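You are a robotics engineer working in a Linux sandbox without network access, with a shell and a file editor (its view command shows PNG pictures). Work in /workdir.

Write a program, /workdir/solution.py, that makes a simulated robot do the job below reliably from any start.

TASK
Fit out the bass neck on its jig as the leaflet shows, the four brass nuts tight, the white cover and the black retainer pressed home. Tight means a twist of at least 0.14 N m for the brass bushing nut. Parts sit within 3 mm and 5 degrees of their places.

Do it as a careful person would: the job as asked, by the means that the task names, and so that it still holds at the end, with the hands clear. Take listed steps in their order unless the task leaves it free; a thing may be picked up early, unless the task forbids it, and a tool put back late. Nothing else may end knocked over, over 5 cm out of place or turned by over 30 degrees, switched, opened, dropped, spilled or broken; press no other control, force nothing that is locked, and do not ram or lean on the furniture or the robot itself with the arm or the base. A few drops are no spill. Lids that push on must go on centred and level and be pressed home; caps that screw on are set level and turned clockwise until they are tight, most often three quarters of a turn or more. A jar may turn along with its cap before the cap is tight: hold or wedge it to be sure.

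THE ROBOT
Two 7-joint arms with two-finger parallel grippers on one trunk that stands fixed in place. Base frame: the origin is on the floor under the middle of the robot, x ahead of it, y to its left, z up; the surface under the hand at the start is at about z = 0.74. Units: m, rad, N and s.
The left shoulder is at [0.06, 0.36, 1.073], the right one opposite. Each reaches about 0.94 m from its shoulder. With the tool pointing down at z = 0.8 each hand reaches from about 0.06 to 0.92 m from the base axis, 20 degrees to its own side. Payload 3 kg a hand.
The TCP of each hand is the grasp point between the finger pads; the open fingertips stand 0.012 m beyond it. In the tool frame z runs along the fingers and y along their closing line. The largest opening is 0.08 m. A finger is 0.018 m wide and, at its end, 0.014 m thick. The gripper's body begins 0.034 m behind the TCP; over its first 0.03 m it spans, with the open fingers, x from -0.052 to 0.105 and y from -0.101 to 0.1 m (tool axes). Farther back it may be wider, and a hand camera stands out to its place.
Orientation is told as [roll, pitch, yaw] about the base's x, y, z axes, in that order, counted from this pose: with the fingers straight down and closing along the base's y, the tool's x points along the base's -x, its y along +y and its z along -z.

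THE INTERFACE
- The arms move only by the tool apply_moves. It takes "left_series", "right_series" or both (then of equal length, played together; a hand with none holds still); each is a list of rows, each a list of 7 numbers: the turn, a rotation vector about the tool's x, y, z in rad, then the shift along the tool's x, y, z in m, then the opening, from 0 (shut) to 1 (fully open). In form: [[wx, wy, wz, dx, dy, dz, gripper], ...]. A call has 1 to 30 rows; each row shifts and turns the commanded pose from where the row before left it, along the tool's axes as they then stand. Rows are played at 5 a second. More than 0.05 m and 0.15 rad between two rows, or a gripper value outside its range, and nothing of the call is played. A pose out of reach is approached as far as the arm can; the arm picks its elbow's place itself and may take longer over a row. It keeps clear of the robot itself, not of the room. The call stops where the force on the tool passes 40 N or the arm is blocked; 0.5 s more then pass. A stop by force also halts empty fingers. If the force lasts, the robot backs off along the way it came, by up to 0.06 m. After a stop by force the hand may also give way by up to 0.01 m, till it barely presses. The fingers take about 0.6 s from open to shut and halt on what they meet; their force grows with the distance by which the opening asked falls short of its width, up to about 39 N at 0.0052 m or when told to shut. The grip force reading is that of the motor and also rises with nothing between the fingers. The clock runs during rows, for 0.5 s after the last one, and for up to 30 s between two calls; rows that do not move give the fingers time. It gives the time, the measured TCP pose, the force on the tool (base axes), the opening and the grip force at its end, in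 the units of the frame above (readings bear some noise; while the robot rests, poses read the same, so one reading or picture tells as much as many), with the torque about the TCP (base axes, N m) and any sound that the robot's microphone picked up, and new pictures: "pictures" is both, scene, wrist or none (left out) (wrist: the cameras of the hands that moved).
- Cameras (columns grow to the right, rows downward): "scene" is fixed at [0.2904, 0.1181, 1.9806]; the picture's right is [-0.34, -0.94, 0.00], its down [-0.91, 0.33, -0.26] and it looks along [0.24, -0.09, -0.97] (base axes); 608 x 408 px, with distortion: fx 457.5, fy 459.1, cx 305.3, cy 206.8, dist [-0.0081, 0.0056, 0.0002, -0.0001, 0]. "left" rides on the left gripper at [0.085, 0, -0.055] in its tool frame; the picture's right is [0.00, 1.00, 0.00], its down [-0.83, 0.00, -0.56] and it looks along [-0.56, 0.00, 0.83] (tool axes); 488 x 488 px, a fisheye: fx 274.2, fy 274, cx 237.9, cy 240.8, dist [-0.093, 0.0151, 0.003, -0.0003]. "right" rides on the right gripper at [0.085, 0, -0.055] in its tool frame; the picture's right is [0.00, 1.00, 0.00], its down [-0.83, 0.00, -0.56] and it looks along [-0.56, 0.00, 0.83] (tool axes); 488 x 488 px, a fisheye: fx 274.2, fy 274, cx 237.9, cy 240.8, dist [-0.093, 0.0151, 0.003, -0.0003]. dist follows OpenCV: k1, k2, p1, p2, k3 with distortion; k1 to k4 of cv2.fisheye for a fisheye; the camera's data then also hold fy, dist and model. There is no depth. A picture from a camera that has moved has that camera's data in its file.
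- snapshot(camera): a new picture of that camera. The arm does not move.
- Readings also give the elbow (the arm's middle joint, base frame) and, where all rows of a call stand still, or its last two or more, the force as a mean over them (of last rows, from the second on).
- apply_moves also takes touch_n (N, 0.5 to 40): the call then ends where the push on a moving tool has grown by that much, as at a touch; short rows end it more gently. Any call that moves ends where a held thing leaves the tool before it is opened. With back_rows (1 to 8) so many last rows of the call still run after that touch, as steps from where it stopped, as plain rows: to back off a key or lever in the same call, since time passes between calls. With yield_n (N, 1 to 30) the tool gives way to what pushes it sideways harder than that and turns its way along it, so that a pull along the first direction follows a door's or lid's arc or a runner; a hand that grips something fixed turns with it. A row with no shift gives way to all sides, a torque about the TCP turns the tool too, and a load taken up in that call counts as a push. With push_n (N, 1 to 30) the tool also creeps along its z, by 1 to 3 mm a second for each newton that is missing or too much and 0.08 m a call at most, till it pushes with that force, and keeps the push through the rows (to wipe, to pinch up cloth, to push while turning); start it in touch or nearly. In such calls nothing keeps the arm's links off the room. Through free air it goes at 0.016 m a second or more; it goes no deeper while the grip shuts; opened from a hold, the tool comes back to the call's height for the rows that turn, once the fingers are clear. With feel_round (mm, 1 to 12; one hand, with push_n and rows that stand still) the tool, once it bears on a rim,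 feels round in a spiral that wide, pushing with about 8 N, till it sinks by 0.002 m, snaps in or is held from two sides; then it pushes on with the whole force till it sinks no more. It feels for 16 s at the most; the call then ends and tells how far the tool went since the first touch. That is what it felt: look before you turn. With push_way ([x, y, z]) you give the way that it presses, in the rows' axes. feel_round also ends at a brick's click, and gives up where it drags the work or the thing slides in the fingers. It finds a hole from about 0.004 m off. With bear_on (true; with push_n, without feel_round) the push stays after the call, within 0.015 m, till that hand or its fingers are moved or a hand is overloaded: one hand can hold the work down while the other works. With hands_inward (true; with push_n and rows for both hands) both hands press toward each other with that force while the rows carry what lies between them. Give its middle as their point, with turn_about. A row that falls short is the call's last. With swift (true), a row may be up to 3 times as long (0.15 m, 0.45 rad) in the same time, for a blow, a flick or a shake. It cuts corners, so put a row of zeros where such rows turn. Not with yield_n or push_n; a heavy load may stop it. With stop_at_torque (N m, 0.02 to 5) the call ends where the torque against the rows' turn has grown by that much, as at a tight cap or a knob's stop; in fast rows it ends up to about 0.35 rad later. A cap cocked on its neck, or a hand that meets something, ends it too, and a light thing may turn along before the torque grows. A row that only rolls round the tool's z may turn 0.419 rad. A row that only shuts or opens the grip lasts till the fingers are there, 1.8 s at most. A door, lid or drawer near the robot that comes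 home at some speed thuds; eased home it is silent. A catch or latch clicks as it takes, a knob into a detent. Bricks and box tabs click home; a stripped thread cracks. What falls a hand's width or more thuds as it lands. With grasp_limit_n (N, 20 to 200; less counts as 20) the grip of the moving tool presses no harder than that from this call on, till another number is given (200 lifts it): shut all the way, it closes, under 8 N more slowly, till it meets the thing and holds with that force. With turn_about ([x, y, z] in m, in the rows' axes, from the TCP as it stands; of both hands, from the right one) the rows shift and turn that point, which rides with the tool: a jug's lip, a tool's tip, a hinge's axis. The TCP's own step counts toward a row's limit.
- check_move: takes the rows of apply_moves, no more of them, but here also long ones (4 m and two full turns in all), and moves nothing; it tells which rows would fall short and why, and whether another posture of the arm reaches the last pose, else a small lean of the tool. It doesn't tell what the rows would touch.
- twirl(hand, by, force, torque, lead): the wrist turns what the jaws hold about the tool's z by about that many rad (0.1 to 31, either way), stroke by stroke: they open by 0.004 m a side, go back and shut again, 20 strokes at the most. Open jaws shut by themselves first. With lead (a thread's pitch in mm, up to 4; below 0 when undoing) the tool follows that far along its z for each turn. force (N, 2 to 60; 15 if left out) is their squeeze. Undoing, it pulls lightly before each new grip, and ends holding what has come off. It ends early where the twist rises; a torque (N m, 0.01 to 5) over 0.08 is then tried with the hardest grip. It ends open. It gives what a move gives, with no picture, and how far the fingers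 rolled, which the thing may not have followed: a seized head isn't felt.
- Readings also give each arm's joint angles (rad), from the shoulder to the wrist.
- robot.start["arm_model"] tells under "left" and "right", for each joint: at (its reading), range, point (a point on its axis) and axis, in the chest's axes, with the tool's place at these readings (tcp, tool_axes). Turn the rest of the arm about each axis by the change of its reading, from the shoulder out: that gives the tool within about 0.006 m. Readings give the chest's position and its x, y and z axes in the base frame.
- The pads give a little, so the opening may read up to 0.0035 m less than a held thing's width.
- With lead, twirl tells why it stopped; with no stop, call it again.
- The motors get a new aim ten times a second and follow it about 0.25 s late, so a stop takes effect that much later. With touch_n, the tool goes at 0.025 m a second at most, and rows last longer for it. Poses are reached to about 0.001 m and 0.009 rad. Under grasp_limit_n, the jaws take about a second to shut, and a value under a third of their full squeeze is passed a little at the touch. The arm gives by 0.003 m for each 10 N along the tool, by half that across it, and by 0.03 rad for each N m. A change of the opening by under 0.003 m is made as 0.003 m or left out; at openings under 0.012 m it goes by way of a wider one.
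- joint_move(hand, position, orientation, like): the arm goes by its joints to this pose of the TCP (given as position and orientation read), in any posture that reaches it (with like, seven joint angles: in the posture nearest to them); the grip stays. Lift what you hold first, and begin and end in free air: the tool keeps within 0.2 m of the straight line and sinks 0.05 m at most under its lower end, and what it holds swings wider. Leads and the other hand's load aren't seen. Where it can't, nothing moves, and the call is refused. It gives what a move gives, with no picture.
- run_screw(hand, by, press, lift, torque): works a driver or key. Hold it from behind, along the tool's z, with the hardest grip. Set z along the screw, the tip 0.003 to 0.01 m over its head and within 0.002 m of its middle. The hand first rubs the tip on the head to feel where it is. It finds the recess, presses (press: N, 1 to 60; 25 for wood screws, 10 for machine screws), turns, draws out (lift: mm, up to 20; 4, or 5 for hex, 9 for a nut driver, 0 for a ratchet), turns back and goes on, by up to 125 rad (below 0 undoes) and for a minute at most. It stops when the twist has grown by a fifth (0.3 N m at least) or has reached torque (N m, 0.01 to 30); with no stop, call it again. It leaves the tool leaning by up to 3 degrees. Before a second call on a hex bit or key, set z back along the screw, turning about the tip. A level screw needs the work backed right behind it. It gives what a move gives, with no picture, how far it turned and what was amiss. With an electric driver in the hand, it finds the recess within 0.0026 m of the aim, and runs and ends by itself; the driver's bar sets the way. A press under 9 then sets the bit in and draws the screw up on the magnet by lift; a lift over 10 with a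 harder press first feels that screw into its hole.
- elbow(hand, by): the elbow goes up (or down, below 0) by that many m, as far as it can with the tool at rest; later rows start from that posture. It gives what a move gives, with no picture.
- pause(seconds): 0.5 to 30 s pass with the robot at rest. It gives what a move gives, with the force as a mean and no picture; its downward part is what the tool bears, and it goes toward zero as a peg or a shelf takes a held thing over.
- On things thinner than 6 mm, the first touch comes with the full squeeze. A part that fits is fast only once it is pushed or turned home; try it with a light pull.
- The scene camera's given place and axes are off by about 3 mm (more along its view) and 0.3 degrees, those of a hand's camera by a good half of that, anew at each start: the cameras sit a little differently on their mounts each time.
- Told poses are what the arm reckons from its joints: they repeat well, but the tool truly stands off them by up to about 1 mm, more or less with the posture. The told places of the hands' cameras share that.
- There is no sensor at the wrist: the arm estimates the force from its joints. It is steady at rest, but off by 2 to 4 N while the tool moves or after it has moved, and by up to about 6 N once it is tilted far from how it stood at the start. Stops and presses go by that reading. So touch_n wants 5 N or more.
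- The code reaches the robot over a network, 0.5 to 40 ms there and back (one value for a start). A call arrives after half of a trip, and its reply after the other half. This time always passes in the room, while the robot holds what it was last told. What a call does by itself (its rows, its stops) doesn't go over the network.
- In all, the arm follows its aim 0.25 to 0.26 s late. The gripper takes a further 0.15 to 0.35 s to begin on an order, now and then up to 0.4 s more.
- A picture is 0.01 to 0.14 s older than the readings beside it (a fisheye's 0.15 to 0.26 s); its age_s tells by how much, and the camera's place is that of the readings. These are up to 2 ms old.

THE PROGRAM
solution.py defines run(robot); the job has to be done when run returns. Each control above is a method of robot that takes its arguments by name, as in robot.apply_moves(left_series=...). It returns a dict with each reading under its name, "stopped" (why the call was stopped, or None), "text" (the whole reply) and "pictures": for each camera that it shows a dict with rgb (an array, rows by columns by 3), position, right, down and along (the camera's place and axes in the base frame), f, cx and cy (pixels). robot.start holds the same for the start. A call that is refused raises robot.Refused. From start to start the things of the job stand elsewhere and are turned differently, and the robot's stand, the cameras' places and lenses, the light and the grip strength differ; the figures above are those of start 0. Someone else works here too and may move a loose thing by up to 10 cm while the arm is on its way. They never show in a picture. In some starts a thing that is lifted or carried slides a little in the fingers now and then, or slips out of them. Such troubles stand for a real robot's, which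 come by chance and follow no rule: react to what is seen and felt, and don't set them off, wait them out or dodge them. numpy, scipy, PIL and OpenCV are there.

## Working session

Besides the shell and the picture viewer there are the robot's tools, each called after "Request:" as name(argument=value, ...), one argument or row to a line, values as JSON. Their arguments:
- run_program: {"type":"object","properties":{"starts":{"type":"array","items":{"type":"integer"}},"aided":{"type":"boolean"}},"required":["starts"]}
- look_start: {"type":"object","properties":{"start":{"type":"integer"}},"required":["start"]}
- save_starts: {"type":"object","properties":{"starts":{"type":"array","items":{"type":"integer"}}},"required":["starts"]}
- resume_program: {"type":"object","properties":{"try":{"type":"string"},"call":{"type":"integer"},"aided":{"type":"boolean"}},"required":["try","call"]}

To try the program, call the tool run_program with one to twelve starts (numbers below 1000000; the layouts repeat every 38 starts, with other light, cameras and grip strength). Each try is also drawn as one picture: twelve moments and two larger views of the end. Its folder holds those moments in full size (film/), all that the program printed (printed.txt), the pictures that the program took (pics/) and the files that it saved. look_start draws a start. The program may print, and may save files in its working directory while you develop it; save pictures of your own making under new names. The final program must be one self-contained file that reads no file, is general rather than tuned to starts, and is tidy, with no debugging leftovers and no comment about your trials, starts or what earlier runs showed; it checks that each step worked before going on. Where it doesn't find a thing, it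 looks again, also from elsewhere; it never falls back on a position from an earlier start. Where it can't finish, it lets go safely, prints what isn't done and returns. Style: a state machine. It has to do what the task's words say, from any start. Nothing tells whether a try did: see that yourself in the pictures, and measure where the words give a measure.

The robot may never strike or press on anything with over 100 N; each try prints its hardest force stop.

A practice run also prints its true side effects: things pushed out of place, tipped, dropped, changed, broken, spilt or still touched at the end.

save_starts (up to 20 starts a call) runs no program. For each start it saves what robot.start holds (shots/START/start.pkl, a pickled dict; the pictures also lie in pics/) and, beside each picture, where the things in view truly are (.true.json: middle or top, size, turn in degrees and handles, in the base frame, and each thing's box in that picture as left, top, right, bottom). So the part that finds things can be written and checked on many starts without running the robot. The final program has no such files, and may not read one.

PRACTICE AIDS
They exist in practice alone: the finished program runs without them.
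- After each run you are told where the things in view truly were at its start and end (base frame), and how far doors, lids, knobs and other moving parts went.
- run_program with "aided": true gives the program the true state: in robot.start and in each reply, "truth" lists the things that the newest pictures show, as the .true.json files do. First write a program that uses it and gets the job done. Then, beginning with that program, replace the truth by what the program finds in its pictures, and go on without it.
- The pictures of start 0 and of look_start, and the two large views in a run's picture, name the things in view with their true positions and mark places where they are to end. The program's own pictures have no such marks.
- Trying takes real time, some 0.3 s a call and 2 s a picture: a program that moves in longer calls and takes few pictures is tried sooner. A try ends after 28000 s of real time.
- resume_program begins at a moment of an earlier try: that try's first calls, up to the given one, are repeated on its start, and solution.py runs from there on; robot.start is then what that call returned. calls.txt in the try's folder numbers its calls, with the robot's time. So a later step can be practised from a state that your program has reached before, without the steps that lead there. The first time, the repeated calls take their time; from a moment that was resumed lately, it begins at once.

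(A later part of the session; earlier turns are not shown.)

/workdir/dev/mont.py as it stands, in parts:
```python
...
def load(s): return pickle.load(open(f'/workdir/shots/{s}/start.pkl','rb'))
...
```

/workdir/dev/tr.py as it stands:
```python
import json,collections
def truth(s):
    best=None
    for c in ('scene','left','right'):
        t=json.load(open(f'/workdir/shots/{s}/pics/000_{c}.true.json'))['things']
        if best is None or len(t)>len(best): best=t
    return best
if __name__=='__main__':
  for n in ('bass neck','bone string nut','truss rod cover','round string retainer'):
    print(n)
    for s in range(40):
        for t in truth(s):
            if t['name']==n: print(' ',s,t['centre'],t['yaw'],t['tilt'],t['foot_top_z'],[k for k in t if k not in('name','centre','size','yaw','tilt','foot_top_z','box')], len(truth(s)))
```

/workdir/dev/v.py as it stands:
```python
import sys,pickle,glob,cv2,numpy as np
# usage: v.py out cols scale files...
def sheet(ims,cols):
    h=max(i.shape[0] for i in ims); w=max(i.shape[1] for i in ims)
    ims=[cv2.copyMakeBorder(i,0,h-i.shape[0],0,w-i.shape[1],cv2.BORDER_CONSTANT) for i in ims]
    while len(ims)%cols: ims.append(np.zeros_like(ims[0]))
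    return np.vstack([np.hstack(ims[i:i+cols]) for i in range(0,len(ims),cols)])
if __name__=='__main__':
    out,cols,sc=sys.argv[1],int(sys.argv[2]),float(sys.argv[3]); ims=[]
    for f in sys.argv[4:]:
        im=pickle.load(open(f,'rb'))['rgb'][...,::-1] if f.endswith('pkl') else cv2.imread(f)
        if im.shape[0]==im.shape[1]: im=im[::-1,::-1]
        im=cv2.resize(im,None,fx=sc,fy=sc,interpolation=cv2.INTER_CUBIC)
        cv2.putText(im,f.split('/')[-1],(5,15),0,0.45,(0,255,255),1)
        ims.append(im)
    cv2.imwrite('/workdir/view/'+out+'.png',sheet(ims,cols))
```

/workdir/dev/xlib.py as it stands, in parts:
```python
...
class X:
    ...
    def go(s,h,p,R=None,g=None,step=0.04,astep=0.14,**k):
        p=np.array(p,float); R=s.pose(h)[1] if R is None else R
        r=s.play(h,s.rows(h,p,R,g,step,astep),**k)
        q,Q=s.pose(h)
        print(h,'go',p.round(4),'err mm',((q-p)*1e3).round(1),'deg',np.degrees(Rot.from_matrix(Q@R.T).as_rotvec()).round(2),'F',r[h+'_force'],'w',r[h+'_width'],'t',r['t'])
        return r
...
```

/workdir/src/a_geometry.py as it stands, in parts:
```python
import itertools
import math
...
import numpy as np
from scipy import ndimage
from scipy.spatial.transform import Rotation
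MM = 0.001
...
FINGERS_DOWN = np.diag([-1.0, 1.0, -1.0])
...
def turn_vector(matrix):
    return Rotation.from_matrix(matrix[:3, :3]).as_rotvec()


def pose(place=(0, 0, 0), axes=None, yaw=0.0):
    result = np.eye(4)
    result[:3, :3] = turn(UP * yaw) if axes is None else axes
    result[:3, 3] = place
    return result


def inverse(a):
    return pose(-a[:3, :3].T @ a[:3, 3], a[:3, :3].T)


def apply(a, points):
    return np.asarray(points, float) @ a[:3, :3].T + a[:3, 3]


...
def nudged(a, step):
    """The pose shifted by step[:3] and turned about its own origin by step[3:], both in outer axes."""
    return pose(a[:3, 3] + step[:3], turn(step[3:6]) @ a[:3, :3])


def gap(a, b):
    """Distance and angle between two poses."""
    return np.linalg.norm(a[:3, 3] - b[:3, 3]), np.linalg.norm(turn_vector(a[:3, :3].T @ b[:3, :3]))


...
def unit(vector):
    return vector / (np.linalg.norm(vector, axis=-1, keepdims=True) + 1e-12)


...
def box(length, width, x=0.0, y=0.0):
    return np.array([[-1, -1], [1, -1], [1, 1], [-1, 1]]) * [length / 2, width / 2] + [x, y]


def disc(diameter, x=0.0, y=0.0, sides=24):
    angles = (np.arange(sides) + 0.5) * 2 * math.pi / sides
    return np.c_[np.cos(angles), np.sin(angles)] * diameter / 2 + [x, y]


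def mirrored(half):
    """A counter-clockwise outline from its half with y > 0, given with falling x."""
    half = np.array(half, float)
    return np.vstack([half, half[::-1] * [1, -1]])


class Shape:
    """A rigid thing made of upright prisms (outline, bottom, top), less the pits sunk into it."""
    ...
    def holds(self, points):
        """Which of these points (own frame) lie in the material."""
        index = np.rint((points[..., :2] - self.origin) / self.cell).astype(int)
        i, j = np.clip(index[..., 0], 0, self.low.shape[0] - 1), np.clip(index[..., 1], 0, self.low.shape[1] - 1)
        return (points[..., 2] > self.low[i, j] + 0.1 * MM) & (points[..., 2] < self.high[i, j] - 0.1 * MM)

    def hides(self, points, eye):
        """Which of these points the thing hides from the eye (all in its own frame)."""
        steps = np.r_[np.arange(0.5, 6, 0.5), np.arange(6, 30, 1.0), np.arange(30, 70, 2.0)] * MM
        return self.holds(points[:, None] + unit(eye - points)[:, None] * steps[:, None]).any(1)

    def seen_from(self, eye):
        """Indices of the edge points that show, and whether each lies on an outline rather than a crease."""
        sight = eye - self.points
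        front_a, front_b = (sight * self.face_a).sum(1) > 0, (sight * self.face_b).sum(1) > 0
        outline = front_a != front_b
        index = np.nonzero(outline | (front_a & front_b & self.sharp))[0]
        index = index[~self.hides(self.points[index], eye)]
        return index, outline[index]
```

```bash
cd /workdir && ls runs/004_start0 runs/005_start9 runs/006_start2 && python3 -c "
import sys; sys.path.insert(0,'dev')
from tr import *
for s in (1,4,5,6,7):
  print(s)
  for t in truth(s): print('  ',t['name'],t['centre'],t['yaw'],t['tilt'])
"
```

```text
runs/004_start0:
calls.txt
film
film.png
pics
printed.txt
snap_001_left_leaf.pkl
snap_002_left_leaf.pkl
snap_003_left_leaf.pkl
snap_004_left_leaf.pkl
snap_005_left_leaf.pkl
snap_006_left_leaf.pkl
snap_007_left_leaf.pkl
snap_008_left_leaf.pkl
snap_009_left_leaf.pkl
snap_010_left_leaf.pkl
snap_011_left_leaf.pkl
snap_012_left.pkl
snap_013_left.pkl
snap_014_left.pkl
snap_015_left.pkl
snap_016_left.pkl
snap_017_left.pkl
snap_018_left.pkl
snap_019_left.pkl
snap_020_left.pkl
snap_021_left.pkl
snap_022_left.pkl
snap_023_right.pkl
snap_024_right.pkl
snap_025_right.pkl
snap_026_right.pkl
snap_027_right.pkl
snap_028_right.pkl
snap_029_right.pkl
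snap_030_scene.pkl
solution.py

runs/005_start9:
calls.txt
film
film.png
pics
printed.txt
snap_001_right_green.pkl
snap_002_right_green.pkl
snap_003_right_green.pkl
snap_004_right_green.pkl
snap_005_right_green.pkl
snap_006_right_green.pkl
snap_007_right_green.pkl
snap_008_right_green.pkl
snap_009_right_head.pkl
snap_010_right_head.pkl
snap_011_right_head.pkl
snap_012_right_mh.pkl
snap_013_right_mh.pkl
snap_014_right_mh.pkl
snap_015_right_mh.pkl
snap_016_right_mh.pkl
snap_017_right_cover.pkl
snap_018_right_cover.pkl
snap_019_right_cover.pkl
snap_020_right_cover.pkl
snap_021_right_ret.pkl
snap_022_right_ret.pkl
snap_023_right_ret.pkl
snap_024_right_bone.pkl
snap_025_right_bone.pkl
snap_026_right_washer.pkl
snap_027_right_washer.pkl
snap_028_right_washer.pkl
snap_029_right_board.pkl
snap_030_right_board.pkl
snap_031_right_board.pkl
snap_032_right_fingers.pkl
snap_033_right_fingers.pkl
snap_034_right_fingers.pkl
snap_035_right_fingers.pkl
solution.py

runs/006_start2:
calls.txt
film
film.png
pics
printed.txt
snap_001_left_over.pkl
snap_002_right_over.pkl
snap_003_right_sv.pkl
snap_004_left_sv.pkl
snap_005_right_sv.pkl
snap_006_right_sv.pkl
snap_007_right_sv.pkl
snap_008_left_sv.pkl
snap_009_left_sv.pkl
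solution.py
1
   machine head [0.446, -0.379, 0.767] 128.0 0
   machine head [0.585, -0.342, 0.767] 117.0 0
   machine head [0.468, -0.198, 0.767] 79.0 0
   machine head [0.473, -0.281, 0.767] -89.0 0
   bass neck [0.494, 0.391, 0.753] -91.0 0
   headstock washer [0.625, -0.077, 0.757] -90.0 0
   headstock washer [0.625, -0.129, 0.757] -90.0 0
   headstock washer [0.625, -0.181, 0.757] -90.0 0
   headstock washer [0.625, -0.233, 0.757] -90.0 0
   bone string nut [0.572, -0.288, 0.746] -96.0 0
   brass bushing nut [0.822, -0.157, 0.744] -180.0 0
   brass bushing nut [0.812, -0.281, 0.744] -40.0 0
   brass bushing nut [0.567, -0.199, 0.744] -23.0 0
   brass bushing nut [0.446, -0.028, 0.744] 99.0 0
   truss rod cover [0.514, -0.138, 0.745] 128.0 0
   round string retainer [0.551, -0.014, 0.75] 117.0 0
4
   machine head [0.393, -0.156, 0.767] -45.0 0
   machine head [0.458, -0.235, 0.767] -107.0 0
   machine head [0.48, -0.296, 0.767] -85.0 0
   machine head [0.419, -0.444, 0.767] -118.0 0
   bass neck [0.439, 0.282, 0.753] -88.0 0
   headstock washer [0.575, -0.177, 0.757] -90.0 0
   headstock washer [0.575, -0.229, 0.757] -90.0 0
   headstock washer [0.575, -0.281, 0.757] -90.0 0
   headstock washer [0.575, -0.333, 0.757] -90.0 0
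   bone string nut [0.408, -0.318, 0.746] -158.0 0
   brass bushing nut [0.545, -0.047, 0.744] 114.0 0
   brass bushing nut [0.602, -0.38, 0.744] -12.0 0
   brass bushing nut [0.692, -0.013, 0.744] 148.0 0
   brass bushing nut [0.484, -0.17, 0.744] -21.0 0
   truss rod cover [0.658, -0.408, 0.745] -118.0 0
   round string retainer [0.708, -0.478, 0.75] -104.0 0
5
   machine head [0.322, -0.201, 0.767] -168.0 0
   machine head [0.339, -0.314, 0.767] -174.0 0
   machine head [0.418, -0.264, 0.767] -33.0 0
   machine head [0.376, -0.17, 0.767] -173.0 0
   bass neck [0.385, 0.314, 0.753] -93.0 0
   headstock washer [0.525, -0.077, 0.757] -90.0 0
   headstock washer [0.525, -0.129, 0.757] -90.0 0
   headstock washer [0.525, -0.181, 0.757] -90.0 0
   headstock washer [0.525, -0.233, 0.757] -90.0 0
   bone string nut [0.616, -0.047, 0.754] -71.0 0
   brass bushing nut [0.48, 0.152, 0.744] -113.0 0
   brass bushing nut [0.458, -0.127, 0.744] 162.0 0
   brass bushing nut [0.505, -0.383, 0.744] 30.0 0
   brass bushing nut [0.657, -0.302, 0.744] -6.0 0
   truss rod cover [0.538, -0.02, 0.745] 26.0 0
   round string retainer [0.446, -0.197, 0.75] -77.0 0
6
   machine head [0.408, -0.197, 0.767] 67.0 0
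   machine head [0.363, -0.296, 0.767] -66.0 0
   machine head [0.474, -0.464, 0.767] 122.0 0
   machine head [0.397, -0.39, 0.767] 170.0 0
   bass neck [0.375, 0.227, 0.753] -89.0 0
   headstock washer [0.525, -0.227, 0.757] -90.0 0
   headstock washer [0.525, -0.279, 0.757] -90.0 0
   headstock washer [0.525, -0.331, 0.757] -90.0 0
   headstock washer [0.525, -0.383, 0.757] -90.0 0
   bone string nut [0.587, -0.345, 0.754] -13.0 0
   brass bushing nut [0.55, -0.444, 0.744] 125.0 0
   brass bushing nut [0.696, -0.264, 0.744] 80.0 0
   brass bushing nut [0.73, -0.461, 0.744] 46.0 0
   brass bushing nut [0.466, -0.026, 0.744] -99.0 0
   truss rod cover [0.594, -0.271, 0.753] -178.0 0
   round string retainer [0.537, -0.184, 0.75] 54.0 0
7
   machine head [0.455, -0.222, 0.767] 21.0 0
   machine head [0.392, -0.187, 0.767] 174.0 0
   machine head [0.391, -0.36, 0.767] 26.0 0
   machine head [0.48, -0.367, 0.767] -118.0 0
   bass neck [0.46, 0.326, 0.753] -96.0 0
   headstock washer [0.58, -0.193, 0.757] -85.0 0
   headstock washer [0.585, -0.245, 0.757] -85.0 0
   headstock washer [0.589, -0.297, 0.757] -85.0 0
   headstock washer [0.593, -0.349, 0.757] -85.0 0
   bone string nut [0.818, -0.229, 0.746] 142.0 0
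   brass bushing nut [0.516, -0.146, 0.744] 110.0 0
   brass bushing nut [0.464, -0.088, 0.744] -147.0 0
   brass bushing nut [0.438, -0.292, 0.744] -27.0 0
   brass bushing nut [0.611, -0.473, 0.744] 171.0 0
   truss rod cover [0.535, -0.091, 0.745] -73.0 0
   round string retainer [0.525, -0.446, 0.75] -63.0 0
```

View /workdir/start0/pics/000_scene.png

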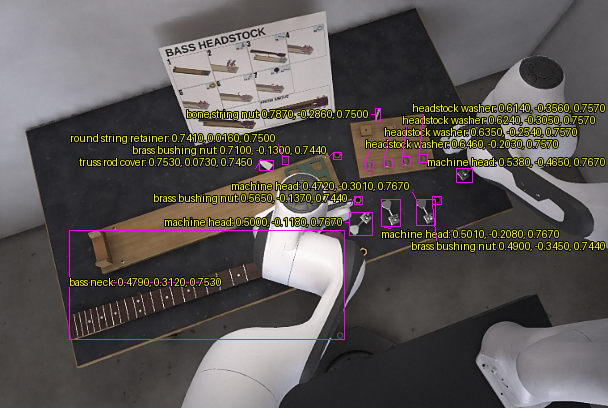

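```bash
cd /workdir && cat dev/e3.py dev/m1.py dev/m2.py dev/m3.py dev/m4.py; python3 -c "
import pickle
s=pickle.load(open('shots/5/start.pkl','rb'))
print(s.keys()); print(s['arm_model']); print(s['text'][:1500])"; head -20 runs/006_start2/calls.txt
```

```text
def both(x,tl,tr):
    a=x.rows('left',np.array(tl[0]),tl[1],step=0.05); b=x.rows('right',np.array(tr[0]),tr[1],step=0.05)
    n=max(len(a),len(b))+1; Z=[0,0,0,0,0,0,1.]
    a+=[Z]*(n-len(a)); b+=[Z]*(n-len(b))
    x.last=x.r.apply_moves(left_series=a,right_series=b,pictures='none')
    if x.last['stopped']: print(x.last['stopped'])
def run(robot):
    x=X(robot); t0=time.time(); print(t0)
    both(x,([0.50,0.30,1.10],down(0,0.15)),([0.50,-0.2,1.10],down(0,0.15)))
    x.snap('left','_over'); c=x.snap('right','_over')['pictures']['right']
    im=c['rgb'].astype(float)+10; im/=np.median(im[100:300,100:380].reshape(-1,3),0)
    m=(np.log(im[...,1]/im[...,0])>0.2)&(np.log(im[...,1]/im[...,2])>0.08)
    m=cv2.morphologyEx(m.astype(np.uint8),cv2.MORPH_OPEN,np.ones((2,2)))
    v,u=np.nonzero(m); G=np.median(onz(c,np.c_[u,v],.774),0); print('G',G,len(u))
    gx,gy=G[:2]
    both(x,([gx-0.12,gy+0.55,1.0],down(0,0.25)),([gx-0.17,gy-0.33,0.95],down(0,0.3))); x.snap('right','_sv'); x.snap('left','_sv')
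    for px,py,yw,p in ((gx-0.17,gy-0.08,0,0.3),(gx+0.06,gy-0.38,0,0.15),(gx+0.06,gy-0.16,0,0.1)):
        x.play('right',x.rows('right',np.array([px,py,0.95]),down(yw,p),step=0.05)+[[0,0,0,0,0,0,1.]]); x.snap('right','_sv')
    both(x,([gx-0.15,gy+0.15,0.95],down(0,0.3)),([gx-0.1,gy-0.4,1.0],down(0,0.0))); x.snap('left','_sv')
    x.play('left',x.rows('left',np.array([gx+0.04,gy+0.12,0.95]),down(0,0.1),step=0.05)+[[0,0,0,0,0,0,1.]]); x.snap('left','_sv')
    print(time.time(),time.time()-t0)
from metro import *
def plate(p):
    return Shape([(box(p['L'],p['W'],p['ox']),-p['d'],0)],[(box(p['a'],p['b'],sx*p['px'],sy*p['py']),-p['d'],0) for sx in(-1,1) for sy in(-1,1)],cell=.3,spacing=3)
par=dict(L=115,W=90,ox=0,d=5.5,a=28.6,b=25.4,px=32.5,py=24)
V=LL('005*/*green.pkl')
T=pose([0.7158,-0.0775,0.773],yaw=-np.pi/2)
T,par,cam,vs=fit(plate,par,T,V,free=list(par),freecam=True,chan=[1,-1,0],g0=3,outline_only=False)
T,par,cam,vs=fit(plate,par,T,V,free=list(par),cam=cam,freecam=True,chan=[1,-1,0],g0=3,reaches=(2,1.5,1.5),perview=1)
T,par,cam,vs=fit(plate,par,T,V,free=list(par),cam=cam,freecam=True,g0=6,reaches=(2,1.5,1.5),perview=1)
pickle.dump(cam,open('/workdir/dev/cam9.pkl','wb'))
V=LL('004*/snap_01[234]*')+LL('004*/snap_022*')
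T,par,cam,vs=fit(plate,par,pose([0.672,-0.04,0.773],yaw=-np.pi/2),V,free=[],freecam=True,chan=[1,-1,0],g0=3,reaches=(9,7,5,3,2,1.5))
from metro import *
def plate(p):
    return Shape([(box(p['L'],p['W'],p['ox']),-p['d'],0)],[(box(p['a'],p['b'],sx*p['px'],sy*p['py']),-p['d'],0) for sx in(-1,1) for sy in(-1,1)],cell=.3,spacing=3)
par=dict(L=115,W=90,ox=0,d=5,a=28.6,b=25.6,px=32.5,py=24)
V=LL('005*/*green.pkl')
cam=pickle.load(open('cam9.pkl','rb'))
for v in V[1:7]:
    T=pose([0.7155,-0.0765,0.7745],yaw=-np.pi/2)
    T,p,_,vs=fit(plate,par,T,[v],cam=cam,dof=range(6),reaches=(3,2,1.5,1.5))
ims=[]
V=LL('005*/*head.pkl')
ims=[ortho(fixcam(c,cam),[0.5135,-0.03],0.755,(0.11,0.05),res=0.00015,yaw=-np.pi/2-0.0175) for c in V]
cv2.imwrite('/workdir/view/a.png',np.vstack(ims[:3]))
from metro import *
cam=pickle.load(open('cam9.pkl','rb'))
ims=[]
# machine head: origin under the post, key toward +x
def mh(p):
    key=mirrored([(p['k3'],p['w3']),(p['k2'],p['w2']),(p['k1b'],p['w1b']),(p['k1'],p['w1'])])
    return Shape([(box(p['a'],p['b']),0,p['h']),(disc(p['d1']),p['h'],p['z1']),(disc(p['d2']),p['z1'],p['z2']),(disc(p['d3']),p['z2'],p['z3']),
      (box(p['k1']-p['a']/2,p['ws'],(p['k1']+p['a']/2)/2),p['kz']-p['ws']/2,p['kz']+p['ws']/2),(key,p['kz']-p['kt']/2,p['kz']+p['kt']/2)])
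par=dict(a=23,b=26,h=13,d1=12,z1=25.5,d2=13.4,z2=35.5,d3=10,z3=53,k1=33,w1=4,k1b=46,w1b=13.6,k2=51,w2=13.6,k3=57,w3=10,ws=4.2,kz=6.5,kt=3.5)
V=LL('005*/*_mh.pkl')
yaw=np.radians(-40); c=np.array([0.542,-0.471,.74])-0.023*np.array([np.cos(yaw),np.sin(yaw),0])
T,p,_,vs=fit(mh,par,pose(c,yaw=yaw),V,cam=cam,reaches=(6,4,3),outline_only=True,perview=2)
T,p,_,vs=fit(mh,par,T,vs,free=[k for k in par if k not in('k1b','k2')],reaches=(3,2,1.5,1.5),outline_only=False,perview=2)
ims+=[draw(mh(p),T,v,0.045,380) for v in vs]
def cover(p):
    o=mirrored([(20,p['a']),(18.5,p['b']),(2,p['c']),(-17.5,p['d']),(p['e'],p['f'])]); o[[0,-1],0]=p['g']
    return Shape([(o,-p['t'],0)])
par=dict(a=2.8,b=4.5,c=8.7,d=10.7,e=-20,f=9,g=20,t=3)
V=LL('005*/*_cover.pkl')
T,p,_,vs=fit(cover,par,pose([0.666,-0.468,0.75],yaw=np.radians(-43)),V,cam=cam,dof=(0,1,2,5),reaches=(6,4,3),perview=2)
T,p,_,vs=fit(cover,par,T,vs,free=[k for k in par if k!='g'],dof=(0,1,2,5),reaches=(3,2,1.5),perview=2)
ims+=[draw(cover(p),T,v,0.025,380) for v in vs]
def ret(p):
    return Shape([(disc(p['d1']),-p['t1'],0),(disc(p['d2']),-p['t2'],-p['t1']),(disc(p['d3']),-20,-p['t2'])])
par=dict(d1=19,t1=5,d2=11,t2=12,d3=4.8)
V=LL('005*/*_ret.pkl')
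T,p,_,vs=fit(ret,par,pose([0.601,-0.159,0.76]),V,cam=cam,dof=(0,1,2),reaches=(4,3),g0=3)
T,p,_,vs=fit(ret,par,T,vs,free=list(par),dof=(0,1,2),reaches=(3,2,1.5),perview=2,g0=3)
ims+=[draw(ret(p),T,v,0.02,380) for v in vs]
def bone(p): return Shape([(box(p['L'],p['W']),0,p['H'])])
par=dict(L=40,W=5,H=11.5)
V=LL('005*/*_bone.pkl')
T0=pose([0.715,-0.183,0.751],turn(UP*np.radians(73))@turn([0,np.radians(15),0]))@pose([0,0,-.0057])
T,p,_,vs=fit(bone,par,T0,V,cam=cam,dof=range(6),reaches=(6,4,3))
T,p,_,vs=fit(bone,par,T,vs,free=list(par),dof=range(6),reaches=(3,2,1.5))
ims+=[draw(bone(p),T,v,0.025,380) for v in vs]
def wash(p): return Shape([(disc(p['D']),-p['t'],0)],[(disc(p['d']),-p['t'],0)])
par=dict(D=22.7,d=14.2,t=1.6)
V=LL('005*/*_washer.pkl')
T,p,_,vs=fit(wash,par,pose([0.675,-0.331,0.758]),V,cam=cam,dof=(0,1,2),reaches=(4,3))
T,p,_,vs=fit(wash,par,T,vs,free=list(par),dof=(0,1,2),reaches=(2,1.5,1.5),perview=2)
ims+=[draw(wash(p),T,v,0.018,380) for v in vs]
def nut(p): return Shape([(disc(p['D']/np.cos(np.pi/6),sides=6),0,p['t'])],[(disc(p['d']),0,p['t'])])
par=dict(D=19,d=13.5,t=8)
V=LL('005*/*_cover.pkl')[:1]+LL('005*/snap_019*')+LL('005*/snap_029*')+LL('005*/snap_031*')
T,p,_,vs=fit(nut,par,pose([0.758,-0.504,0.74],yaw=np.radians(-176)),V[:2],cam=cam,dof=(0,1,5),reaches=(4,3))
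T,p,_,vs=fit(nut,par,T,vs,free=list(par),dof=(0,1,5),reaches=(2,1.5,1.5))
ims+=[draw(nut(p),T,v,0.018,380) for v in vs]
cv2.imwrite('/workdir/view/a.png',sheet(ims,5))
from metro import *
cam=pickle.load(open('cam9.pkl','rb'))
ims=[]
def board(p):
    return Shape([(box(p['L'],p['W'],p['ox'],p['oy']),0,8)]+[(box(p['rw'],p['rl'],x,0),8,p['rh']) for x in(-78,-26,26,78)]+
     [(box(p['al'],p['aw'],p['ax'],p['ay']),8,p['ah']),(box(p['bl'],p['bw'],p['bx'],p['by']),8,p['bh']),(box(p['cl'],p['cw'],p['cx']-p['cs'],p['cy']),8,p['ch']),(box(p['cl'],p['cw'],p['cx']+p['cs'],p['cy']),8,p['ch'])],cell=.5,spacing=3)
V=[fixcam(c,cam) for c in LL('005*/*_board.pkl')+LL('005*/*_washer.pkl')]
ims=[ortho(V[0],[0.725,-0.305],0.748,(0.125,0.1),res=0.0003,yaw=-np.pi/2),ortho(V[2],[0.725,-0.305],0.756,(0.125,0.1),res=0.0003,yaw=-np.pi/2)]
W=LL('004*/snap_015*')
ims+=[ortho(W[0],[0.67,0.55],0.758,(0.125,0.1),res=0.0003,yaw=-np.pi/2+0.0),ortho(L('004*/snap_021*'),[0.49,0.60],0.765,(0.125,0.1),res=0.0003,yaw=-np.pi/2-0.035)]
cv2.imwrite('/workdir/view/a.png',sheet(ims,2))
ims=[gam(c['rgb'][::-1,::-1,::-1][40:260,50:450],.6) for c in LL('005*/*fingers.pkl')]
cv2.imwrite('/workdir/view/b.png',cv2.resize(sheet(ims,2),None,fx=2,fy=2,interpolation=cv2.INTER_CUBIC))
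dict_keys(['stopped', 'text', 't', 'left_position', 'left_orientation', 'left_force', 'left_torque', 'left_width', 'left_grasp_force', 'left_joint angles', 'left_elbow', 'right_position', 'right_orientation', 'right_force', 'right_torque', 'right_width', 'right_grasp_force', 'right_joint angles', 'right_elbow', 'chest position', 'chest axes', 'pictures', 'arm_model'])
{'left': {'at': [0.23021, 0.22724, 0.07453, 1.74341, -0.01693, 1.17164, 0.31032], 'range': [[-2.86234, 2.86234], [-1.72788, 1.72788], [-2.86234, 2.86234], [0.10472, 3.03687], [-2.86234, 2.86234], [-0.57596, 3.12414], [-3.64774, 2.07694]], 'point': [[0.06, 0.36, 0.0], [0.06, 0.36, 0.0], [0.1293, 0.3438, 0.3079], [0.2059, 0.3195, 0.2894], [0.5739, 0.2032, 0.2161], [0.5739, 0.2032, 0.2161], [0.6577, 0.1763, 0.1091]], 'axis': [[0.0, 0.0, -1.0], [0.2283, 0.9736, 0.0], [-0.2193, 0.0514, -0.9743], [0.2983, 0.9543, -0.0168], [-0.8775, 0.2811, 0.3886], [0.3046, 0.9525, -0.0012], [0.0003, 0.0011, 1.0]], 'slides': [False, False, False, False, False, False, False], 'tcp': [0.6576, 0.1762, 0.0091], 'tool_axes': [[-1.0, -0.0008, 0.0003], [-0.0008, 1.0, -0.0011], [-0.0003, -0.0011, -1.0]]}, 'right': {'at': [-0.18117, -0.25552, -0.00855, 2.34677, -0.00279, 1.04964, -0.18832], 'range': [[-2.86234, 2.86234], [-1.72788, 1.72788], [-2.86234, 2.86234], [0.10472, 3.03687], [-2.86234, 2.86234], [-0.57596, 3.12414], [-3.64774, 2.07694]], 'point': [[0.06, -0.36, 0.0], [0.06, -0.36, 0.0], [-0.0186, -0.3456, 0.3057], [0.0598, -0.3607, 0.3266], [0.4273, -0.4309, 0.2072], [0.4273, -0.4309, 0.2072], [0.5139, -0.4474, 0.1003]], 'axis': [[0.0, 0.0, 1.0], [0.1801, 0.9836, 0.0], [-0.2487, 0.0455, 0.9675], [0.1883, 0.9821, 0.0022], [0.8523, -0.1623, -0.4973], [0.1869, 0.9824, -0.0002], [0.0007, -0.0003, -1.0]], 'slides': [False, False, False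, False, False, False, False], 'tcp': [0.5139, -0.4474, 0.0003], 'tool_axes': [[-1.0, -0.0003, -0.0007], [-0.0003, 1.0, -0.0003], [0.0007, -0.0003, -1.0]]}}
t: 0.0
left_position: [0.6577, 0.1765, 1.0822]
left_orientation: [-0.002, 0.0, 0.0]
left_force: [0.0, 0.0, 0.0]
left_torque: [0.0, 0.0, 0.0]
left_width: 0.0799
left_grasp_force: 0.1
left_joint angles: [0.23, 0.227, 0.075, 1.744, -0.017, 1.171, 0.311]
left_elbow: [0.2061, 0.319, 1.362]
right_position: [0.5139, -0.4476, 1.0731]
right_orientation: [0.0, 0.0, 0.0]
right_force: [0.0, 0.0, 0.0]
right_torque: [0.0, 0.0, 0.0]
right_width: 0.0799
right_grasp_force: 0.1
right_joint angles: [-0.182, -0.255, -0.009, 2.347, -0.003, 1.049, -0.188]
right_elbow: [0.0599, -0.3609, 1.4]
chest position: [-0.0001, -0.0, 1.0731]
chest axes: [[1.0, 0.0, 0.0], [0.0, 1.0, 0.0], [0.0, 0.0, 1.0]]
1 2.1 s apply_moves
2 2.1 s snapshot
3 2.2 s snapshot
4 4.3 s apply_moves
5 4.4 s snapshot
6 4.4 s snapshot
7 6.3 s apply_moves
8 6.3 s snapshot
9 8.8 s apply_moves
10 8.9 s snapshot
11 10.6 s apply_moves
12 10.7 s snapshot
13 14.0 s apply_moves
14 14.0 s snapshot
15 16.3 s apply_moves
16 16.3 s snapshot
```

```bash
cd /workdir && python3 - <<'E'
import re
p='src/a_geometry.py'; s=open(p).read()
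old=s[s.index("    def hides(self"):s.index("    def seen_from")]
new='''    def hides(self, points, eye):
        """Which of these points the thing hides from the eye (all in its own frame)."""
        ways = unit(eye - points)
        entry = np.maximum(((self.middle - points) * ways).sum(1) - self.radius, 0)
        steps = np.r_[np.arange(0.5, 6, 0.5), np.arange(6, 30, 1.0), np.arange(30, 80, 2.0)] * MM
        steps = steps[steps < 2 * self.radius]
        return self.holds(points[:, None] + ways[:, None] * (entry[:, None] + steps)[..., None]).any(1)

'''
s=s.replace(old,new)
s=s.replace('''def gap(a, b):''','''def step_between(a, b):
    """The step by which nudged() takes a to b."""
    return np.r_[b[:3, 3] - a[:3, 3], turn_vector(b[:3, :3] @ a[:3, :3].T)]


def gap(a, b):''')
open(p,'w').write(s)
E
cat > src/b_models.py <<'E'


# ---------------------------------------------------------------- the kit

TABLE = 0.740
PLATE_TOP = TABLE + 34 * MM
POCKET_FLOOR = PLATE_TOP - 5 * MM
HEAD_TOP = TABLE + 56 * MM
BOARD_TOP = TABLE + 8 * MM
POSTS = [(32.5, 24), (32.5, -24), (-32.5, 24), (-32.5, -24)]

# Jig and neck: the origin lies between the four posts, on the top face; x points to the headstock's tip.
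PLATE = Shape([(box(115, 90), -5, 0)], [(box(28.6, 25.6, x, y), -5, 0) for x, y in POSTS], cell=0.3, spacing=3)
HEADSTOCK = mirrored([(76, 0.1), (78.4, 4.5), (80, 11), (80, 19.4), (77.3, 27.7), (71.3, 35.5), (63.7, 40), (53, 42.2),
                      (-50, 42.5), (-57.6, 42.1), (-65.2, 40), (-72.8, 36.2), (-80.3, 31.5), (-87.9, 25.8),
                      (-94, 22.1), (-101.6, 20.8), (-106.9, 20.6)])
NECK_HOLES = [(disc(14.8, x, y), -14, 0) for x, y in POSTS] + [(disc(5.2, sides=12), -8, 0)]
HEAD = Shape([(HEADSTOCK, -14, 0)], NECK_HOLES, cell=0.3, spacing=2.5)

# Loose parts: the origin lies on the main axis, at the bottom.
MACHINE_HEAD = Shape([(box(23, 26), 0, 13), (disc(13.6), 13, 36), (disc(9.3), 36, 53.5), (box(22, 3.7, 22.5), 5.5, 9.2),
                      (mirrored([(57.5, 9.6), (51, 14.3), (46, 14.1), (33.4, 5)]), 5, 10)])
WASHER = Shape([(disc(22.6, sides=36), 0, 1.5)], [(disc(14.7), 0, 1.5)])
NUT = Shape([(disc(19 / math.cos(math.pi / 6), sides=6), 0, 8)], [(disc(14), 0, 8)], spacing=1.2)
BONE = Shape([(box(40, 5), 0, 11.2)], spacing=1.2)
COVER = Shape([(mirrored([(20, 2.6), (18.5, 4.4), (2, 8.9), (-17.5, 10.65), (-19.6, 9)]), 6.6, 10)]
              + [(disc(3.2, x, sides=8), 0, 6.6) for x in (-11, 11)], spacing=1.2)
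RETAINER = Shape([(disc(5, sides=16), 0, 8), (disc(9.5), 8, 14), (disc(18.8, sides=32), 14, 20)], spacing=1.2)
E
cat > src/c_camera.py <<'E'


# ---------------------------------------------------------------- pictures

def hand_boxes(width):
    """The palm, the upper fingers and the pads as (low, high) corners in the tool's frame."""
    half = width / 2 / MM
    boxes = [((-33, -104, -110), (33, 104, -33))]
    for thick, x, top, bottom in ((27, 11.5, -34, -7), (15, 9.7, -7, 12.7)):
        boxes += [((-x, half - 0.3, top), (x, half + thick, bottom)), ((-x, -half - thick, top), (x, 0.3 - half, bottom))]
    return np.array(boxes) * MM


class Picture:
    """A picture of a hand's camera, with the camera's and the tool's place when it was taken."""

    def __init__(self, shot, tool, width, mount):
        self.rgb = shot["rgb"].astype(np.float32)
        self.focal, self.centre = np.array([shot["f"], shot["fy"]]), np.array([shot["cx"], shot["cy"]])
        self.bend = np.array(shot["dist"], float)
        axes = Rotation.from_matrix(np.c_[shot["right"], shot["down"], shot["along"]]).as_matrix()
        self.told = pose(shot["position"], axes)
        self.place, self.tool, self.width = self.told @ mount, tool, width

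    @property
    def eye(self):
        return self.place[:3, 3]

    def from_tool(self):
        """The same picture with all places given in the tool's frame."""
        other = copy.copy(self)
        other.place, other.tool = inverse(self.tool) @ self.place, np.eye(4)
        return other

    def project(self, points):
        local = (points - self.eye) @ self.place[:3, :3]
        radius = np.hypot(local[..., 0], local[..., 1]) + 1e-12
        angle = np.arctan2(radius, local[..., 2])
        bent = angle * np.polyval(np.r_[self.bend[::-1], 1], np.minimum(angle, 1.3) ** 2)
        return local[..., :2] * (bent / radius)[..., None] * self.focal + self.centre

    def rays(self, pixels):
        flat = (np.asarray(pixels, float) - self.centre) / self.focal
        bent = np.linalg.norm(flat, axis=-1, keepdims=True) + 1e-12
        angles = np.linspace(0, 1.5, 600)
        angle = np.interp(bent, angles * np.polyval(np.r_[self.bend[::-1], 1], np.minimum(angles, 1.3) ** 2), angles)
        return np.concatenate([flat / bent * np.sin(angle), np.cos(angle)], -1) @ self.place[:3, :3].T

    def on_level(self, pixels, height):
        rays = self.rays(pixels)
        return self.eye + rays * (height - self.eye[2]) / np.minimum(rays[..., 2:], -1e-3)

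    def sample(self, pixels, image=None, how=cv2.INTER_LINEAR):
        pixels = np.asarray(pixels, np.float32)
        count = pixels.size // 2
        table = np.resize(pixels, (-(-count // 1024), 1024, 2))
        image = self.rgb if image is None else image
        values = cv2.remap(image, table, None, how, borderMode=cv2.BORDER_REPLICATE)
        return values.reshape((-1,) + image.shape[2:])[:count].reshape(pixels.shape[:-1] + image.shape[2:])

    def shows(self, points, pixels=None):
        """Which points lie in the picture and are not hidden by the hand."""
        pixels = self.project(points) if pixels is None else pixels
        size = np.array(self.rgb.shape[1::-1])
        seen = (pixels > 5).all(-1) & (pixels < size - 6).all(-1) & (np.linalg.norm(pixels - self.centre, axis=-1) < 265)
        back = inverse(self.tool)
        eye = apply(back, self.eye)
        rate = 1 / (apply(back, points) - eye + 1e-12)
        for low, high in hand_boxes(self.width):
            a, b = (low - eye) * rate, (high - eye) * rate
            enter, leave = np.minimum(a, b).max(-1), np.maximum(a, b).min(-1)
            seen &= ~((enter < leave) & (enter < 1) & (leave > 0))
        return seen


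# ---------------------------------------------------------------- fitting a shape's edges to pictures

def visible_edges(shape, place, picture, blockers=()):
    """Edge points of the placed shape that show: their indices, pixels and normals in the picture."""
    index, _ = shape.seen_from(apply(inverse(place), picture.eye))
    points = apply(place, shape.points[index])
    pixels = picture.project(points)
    seen = picture.shows(points, pixels)
    for other, there in blockers:
        back = inverse(there)
        seen &= ~other.hides(apply(back, points), apply(back, picture.eye))
    index, pixels = index[seen], pixels[seen]
    along = unit(picture.project(apply(place, shape.points[index] + 0.1 * MM * shape.ways[index])) - pixels)
    return index, pixels, along[:, ::-1] * [1, -1]


def nearest_edges(picture, pixels, normals, reach):
    """How far along each normal the best edge lies (pixels), and how clear it is (0 to 1)."""
    steps = np.arange(-reach - 1, reach + 1.01, 0.5)
    lanes = np.array([-1, 0, 1])[:, None] * (normals[:, ::-1] * [1, -1])[:, None, None]
    spots = pixels[:, None, None] + steps[:, None, None] * normals[:, None, None] + lanes
    colours = picture.sample(spots, how=cv2.INTER_CUBIC).mean(2)
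    slope = np.linalg.norm(colours[:, 2:] - colours[:, :-2], axis=2)
    peak = np.zeros(slope.shape, bool)
    peak[:, 1:-1] = (slope[:, 1:-1] >= slope[:, 2:]) & (slope[:, 1:-1] >= slope[:, :-2])
    floor = 2.5 + 0.04 * colours.mean((1, 2))
    worth = peak * np.sqrt(slope) * np.exp(-(steps[1:-1] / reach) ** 2)
    row, best = np.arange(len(pixels)), np.clip(worth.argmax(1), 1, len(steps) - 4)
    before, top, after = (slope[row, best + k] for k in (-1, 0, 1))
    offset = steps[best + 1] + 0.25 * np.clip((before - after) / np.minimum(before - 2 * top + after, -1e-6), -2, 2)
    return offset, peak[row, best] * top ** 2 / (top ** 2 + floor ** 2)


Fit = collections.namedtuple("Fit", "place support count firmness")


def fit(shape, guess, pictures, slack, reaches=(5, 3, 2, 1.5), blockers=()):
    """Moves the shape from the guess till its edges lie on those of the pictures.

    slack tells how far each of the six parts of a step may plausibly go. The result's support is the share of
    the visible edges that were found, its firmness the information that the pictures give about the step.
    """
    place, prior = guess, np.diag(1 / np.maximum(slack, 1e-6) ** 2)
    support, count, firmness = 0.0, 0, np.zeros((6, 6))
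    for reach in reaches:
        found = []
        for picture in pictures:
            index, pixels, normals = visible_edges(shape, place, picture, blockers)
            if len(index):
                offset, clear = nearest_edges(picture, pixels, normals, reach)
                points = apply(place, shape.points[index])
                pull = np.stack([((picture.project(points + 1e-5 * axis) - pixels) * normals).sum(1) / 1e-5
                                 for axis in np.eye(3)], 1)
                found.append((np.c_[pull, np.cross(points - place[:3, 3], pull)], offset, clear))
        if not found:
            return Fit(place, 0.0, 0, firmness)
        rates, offset, clear = (np.concatenate(part) for part in zip(*found))
        drift, step = step_between(guess, place), np.zeros(6)
        for width in (reach, 0.5 * reach, 0.3 * reach, 0.3 * reach):
            weight = clear / (1 + ((offset - rates @ step) / width) ** 2)
            firmness = rates.T @ (weight[:, None] * rates)
            step = np.linalg.solve(firmness + prior, rates.T @ (weight * offset) - prior @ drift)
        place = nudged(place, step)
        support, count = float(np.mean(clear * np.exp(-((offset - rates @ step) / 0.9) ** 2))), len(offset)
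    return Fit(place, support, count, firmness)


def slack(flat=0.0, height=0.0, lean=0.0, spin=0.0):
    """Plausible errors, in mm and degrees, as the six parts of a step."""
    return np.r_[np.array([flat, flat, height]) * MM, np.radians([lean, lean, spin])]


def calibrate(pictures, guess):
    """The plate's pose and the camera's true seat on its mount, from one hand's pictures of the plate."""
    posture = np.diag(slack(0.4, 0.4, 0.08, 0.08) ** 2)
    sightings = []
    for picture in pictures:
        seen = fit(PLATE, guess, [picture], slack(4, 3, 0.5, 2), (9, 7, 5, 3, 2, 1.5, 1.5))
        if seen.support > 0.35 and seen.count > 60:
            firmness = seen.firmness @ np.linalg.inv(np.eye(6) + posture @ seen.firmness)
            root = np.linalg.cholesky((firmness + firmness.T) / 2 + 1e-6 * np.eye(6)).T
            sightings.append((picture.told, inverse(picture.place) @ seen.place, root))
    if len(sightings) < 3:
        return None

    def unpack(x):
        return nudged(guess, np.r_[x[:2], 0, 0, 0, x[2]]), nudged(np.eye(4), x[3:])

    def misfit(x):
        plate, mount = unpack(x)
        parts = [root @ step_between(plate, told @ mount @ relative) for told, relative, root in sightings]
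        return np.concatenate(parts + [x[3:] / slack(2, 2, 0.25, 0.25)])

    return unpack(optimize.least_squares(misfit, np.zeros(9), x_scale=MM, loss="soft_l1").x)
E
sed -i 's/^import itertools/import collections\nimport copy\nimport itertools/; s/from scipy import ndimage/from scipy import ndimage, optimize/' src/a_geometry.py
cat > dev/lib.py <<'E'
"""loads the src parts into one namespace for offline work"""
import sys,glob,pickle,os
sys.path.insert(0,'/workdir/dev')
for _f in sorted(glob.glob('/workdir/src/*.py')): exec(compile(open(_f).read(),_f,'exec'))
from v import sheet
def ori2R(o): return Rotation.from_euler('xyz',o).as_matrix()@FINGERS_DOWN
def P(f,mount=None):
    d=pickle.load(open(f,'rb')); h='left' if '_left' in f else 'right'; r=d['reading']
    p=Picture(d,pose(r[h+'_position'],ori2R(r[h+'_orientation'])),r[h+'_width'],d.get('mount',np.eye(4)) if mount is None else mount); p.truth=d.get('truth'); p.name=f; p.reading=r
    return p
def PP(g,mount=None): return [P(f,mount) for f in sorted(glob.glob('/workdir/runs/'+g))]
def gam(im,g=0.6): return (255*(np.clip(im,0,255)/255.)**g).astype(np.uint8)
def zoom(p,at,half,n=400,things=(),g=.7,blockers=()):
    at=np.array(at,float); a=at-p.eye; d=np.linalg.norm(a); a/=d
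    r=-p.place[:3,0]; r=unit(r-a*(r@a)); dn=np.cross(a,r)
    t=(np.arange(n)+.5)/n*2-1; X,Y=np.meshgrid(t*half,t*half)
    im=gam(p.sample(p.project(at+X[...,None]*r+Y[...,None]*dn),how=cv2.INTER_CUBIC)[...,::-1],g).copy()
    for S,T in things:
        idx,_,_=visible_edges(S,T,p,blockers); Q=apply(T,S.points[idx])-p.eye; Q=Q/(Q@a)[:,None]*d
        for q in Q: cv2.circle(im,(int((q@r/half+1)/2*n),int((q@dn/half+1)/2*n)),1,(0,0,255),-1)
    return im
def ortho(p,T,half,res=0.00025,grid=0.01,g=0.7):
    hx,hy=(half,half) if np.isscalar(half) else half
    a=np.arange(-hx,hx,res)+res/2; b=np.arange(hy,-hy,-res)-res/2; A,B=np.meshgrid(a,b)
    im=gam(p.sample(p.project(apply(T,np.stack([A,B,0*A],-1))),how=cv2.INTER_CUBIC)[...,::-1],g).copy()
    if grid:
        for x in np.arange(-int(hx/grid),int(hx/grid)+1)*grid:
            for y in np.arange(-int(hy/grid),int(hy/grid)+1)*grid:
                cv2.circle(im,(int(round((x+hx)/res-.5)),int(round((hy-y)/res-.5))),3 if abs(x)+abs(y)<1e-9 else 1,(0,255,255),-1)
    return im
def show(ims,cols,name='a'): cv2.imwrite(f'/workdir/view/{name}.png',sheet(ims,cols))
def fmt(T): return f"{(T[:3,3]*1e3).round(2).tolist()} {np.degrees(turn_vector(T)).round(2).tolist()}"
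E
cd dev && python3 - <<'E'
from lib import *
import time
V=PP('005*/*green.pkl'); t=time.time()
T,m=calibrate(V,pose([0.7158,-0.0775,0.774],yaw=-np.pi/2)); print(fmt(T),fmt(m),time.time()-t, pickle.load(open('cam9.pkl','rb'))*1e3)
for sub in ([0,1,2,3],[4,5,6,7],[0,2,4,6],[1,3,5,7]):
    T,m=calibrate([V[i] for i in sub],pose([0.7158,-0.0775,0.774],yaw=-np.pi/2)); print(fmt(T),fmt(m))
for v in V: print(fmt(v.tool), fit(PLATE,T,[v],slack(4,3,.5,2))[1:3])
E
```

```text
Traceback (most recent call last):
  File "<stdin>", line 3, in <module>
  File "/workdir/dev/lib.py", line 11, in PP
    def PP(g,mount=None): return [P(f,mount) for f in sorted(glob.glob('/workdir/runs/'+g))]
                                  ~^^^^^^^^^
  File "/workdir/dev/lib.py", line 9, in P
    p=Picture(d,pose(r[h+'_position'],ori2R(r[h+'_orientation'])),r[h+'_width'],d.get('mount',np.eye(4)) if mount is None else mount); p.truth=d.get('truth'); p.name=f; p.reading=r
                     ~^^^^^^^^^^^^^^^
KeyError: 'right_position'
```

```bash
cd /workdir/dev && python3 - <<'E'
import pickle,glob
d=pickle.load(open(sorted(glob.glob('/workdir/runs/005*/*green.pkl'))[0],'rb')); print(d['reading']); print({k:v for k,v in d.items() if k not in('rgb','truth','reading')})
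s=pickle.load(open('/workdir/shots/9/start.pkl','rb'))
from lib import *
for h in ('left','right'):
    c=s['pictures'][h]; p=Picture(c,pose(s[h+'_position'],ori2R(s[h+'_orientation'])),.08,np.eye(4)); print((inverse(p.tool)@p.told).round(5))
E
```

```text
{'stopped': None, 'text': 'taken', 'taken': ''}
{'position': array([ 0.672 , -0.1119,  1.0449]), 'right': array([ 0.0076,  1.    , -0.0036]), 'down': array([ 0.9861, -0.0069,  0.1661]), 'along': array([ 0.1661, -0.0048, -0.9861]), 'f': 274.2, 'cx': 237.9, 'cy': 240.8, 'fy': 274.0, 'dist': array([-0.093 ,  0.0151,  0.003 , -0.0003]), 'model': 'fisheye', 'age_s': 0.232}
[[-1.9500e-03 -8.2740e-01 -5.6160e-01  8.4900e-02]
 [ 1.0000e+00 -1.8000e-03 -8.2000e-04  2.7000e-04]
 [-3.3000e-04 -5.6160e-01  8.2741e-01 -5.4800e-02]
 [ 0.0000e+00  0.0000e+00  0.0000e+00  1.0000e+00]]
[[-1.1800e-03 -8.2776e-01 -5.6108e-01  8.4200e-02]
 [ 1.0000e+00 -1.2400e-03 -2.8000e-04  5.0000e-04]
 [-4.6000e-04 -5.6108e-01  8.2776e-01 -5.4000e-02]
 [ 0.0000e+00  0.0000e+00  0.0000e+00  1.0000e+00]]
```

```bash
cd /workdir/dev && python3 - <<'E'
s=open('lib.py').read()
a=s.index('def P(f'); b=s.index('def PP')
s=s[:a]+'''_seat={}
def seat(st,h):
    if (st,h) not in _seat:
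        s=pickle.load(open(f'/workdir/shots/{st}/start.pkl','rb')); p=Picture(s['pictures'][h],pose(s[h+'_position'],ori2R(s[h+'_orientation'])),.08,np.eye(4)); _seat[st,h]=inverse(p.tool)@p.told
    return _seat[st,h]
def P(f,mount=None):
    import re
    d=pickle.load(open(f,'rb'))
    if 'told' in d:
        p=Picture.__new__(Picture); p.__dict__.update(d); p.rgb=p.rgb.astype(np.float32)
        if mount is not None: p.place=p.told@mount
    else:
        h='left' if '_left' in f else 'right'
        p=Picture(d,None,0.08,np.eye(4) if mount is None else mount); p.tool=p.told@inverse(seat(int(re.search(r'start(\\d+)',f)[1]),h)); p.truth=d.get('truth')
    p.name=f
    return p
'''+s[b:]
open('lib.py','w').write(s)
E
python3 - <<'E'
from lib import *
import time
V=PP('005*/*green.pkl'); t=time.time()
T,m=calibrate(V,pose([0.7158,-0.0775,0.774],yaw=-np.pi/2)); print(fmt(T),fmt(m),time.time()-t, pickle.load(open('cam9.pkl','rb'))*1e3)
print((seat(9,'right')@m).round(4))
for sub in ([0,1,2,3],[4,5,6,7],[0,2,4,6],[1,3,5,7]):
    T,m=calibrate([V[i] for i in sub],pose([0.7158,-0.0775,0.774],yaw=-np.pi/2)); print(fmt(T),fmt(m))
for v in V: print(fmt(v.tool), fit(PLATE,T,[v],slack(4,3,.5,2))[1:3])
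for s in range(12): print((seat(s,'right')[:3,3]*1e3).round(1),seat(s,'right')[:3,2].round(4),(seat(s,'left')[:3,3]*1e3).round(1))
E
```

```text
[715.36, -76.44, 774.0] [0.0, 0.0, -89.92] [-0.05, -0.73, -0.88] [-0.19, 0.14, 0.07] 0.2921903133392334 [-0.20128183 -0.27917844 -0.90486819 -3.29561414  2.98634199  0.83841511]
[[-7.000e-04 -8.259e-01 -5.638e-01  8.530e-02]
 [ 1.000e+00 -2.400e-03  2.200e-03  5.000e-04]
 [-3.200e-03 -5.638e-01  8.259e-01 -5.430e-02]
 [ 0.000e+00  0.000e+00  0.000e+00  1.000e+00]]
[714.91, -76.69, 774.0] [0.0, 0.0, -89.96] [0.41, -0.67, -1.3] [-0.17, 0.09, 0.09]
[715.4, -76.14, 774.0] [0.0, 0.0, -89.91] [-0.12, -1.15, -0.6] [-0.23, 0.13, 0.06]
[715.31, -76.53, 774.0] [0.0, 0.0, -89.87] [-0.38, -0.77, -0.92] [-0.25, 0.19, 0.03]
[715.37, -76.39, 774.0] [0.0, 0.0, -89.98] [0.39, -0.73, -0.69] [-0.14, 0.05, 0.1]
[726.12, -113.04, 960.78] [-0.55, -155.43, 0.17] (0.7995402232850998, 374)
[721.13, -79.17, 832.51] [-0.13, 179.86, -0.32] (0.7770968117543987, 378)
[717.28, -56.56, 828.45] [113.64, -122.04, 17.04] (0.7836504431490677, 388)
[712.89, -122.77, 836.56] [-106.78, 114.69, 27.73] (0.8634710638708946, 374)
[719.36, -90.73, 831.21] [-98.52, -144.71, -4.94] (0.7865596059758092, 387)
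[707.34, -81.03, 868.06] [-164.32, -68.61, -18.87] (0.8303717453079805, 374)
[677.19, -112.26, 841.97] [-51.77, 143.55, 13.31] (0.879347756321184, 399)
[721.03, -80.86, 964.32] [0.6, -157.43, -0.35] (0.7293119694887492, 430)
[ 85.7   0.1 -54.1] [-0.562  -0.      0.8271] [ 85.3   0.2 -54.6]
[ 85.1  -0.4 -54.1] [-0.5635 -0.0025  0.8261] [ 84.9  -0.1 -54.7]
[ 84.8   0.8 -54.2] [-0.5617  0.0009  0.8274] [ 85.1   0.  -55. ]
[ 86.   -0.  -54.2] [-5.613e-01 -6.000e-04  8.276e-01] [ 85.2  -0.2 -55. ]
[ 84.9   0.3 -54.2] [-5.640e-01  1.000e-04  8.258e-01] [ 85.2   0.4 -54.7]
[ 84.1   0.2 -54.2] [-5.635e-01 -8.000e-04  8.261e-01] [ 85.3  -0.6 -54.7]
[ 85.9   0.1 -53.7] [-0.561  -0.0015  0.8278] [ 85.1   0.1 -54.8]
[ 85.5  -0.2 -54.3] [-5.628e-01  6.000e-04  8.266e-01] [ 85.   0. -55.]
[ 84.7  -0.  -54.5] [-0.5631  0.0009  0.8264] [ 84.6   0.  -54.8]
[ 84.2   0.5 -54. ] [-5.611e-01 -3.000e-04  8.278e-01] [ 84.9   0.3 -54.8]
[ 85.2   0.7 -54.5] [-0.5626 -0.0014  0.8267] [ 84.9   0.  -54.8]
[ 85.6  -0.5 -54.4] [-5.634e-01  1.000e-04  8.262e-01] [ 85.1  -0.  -54.8]
```

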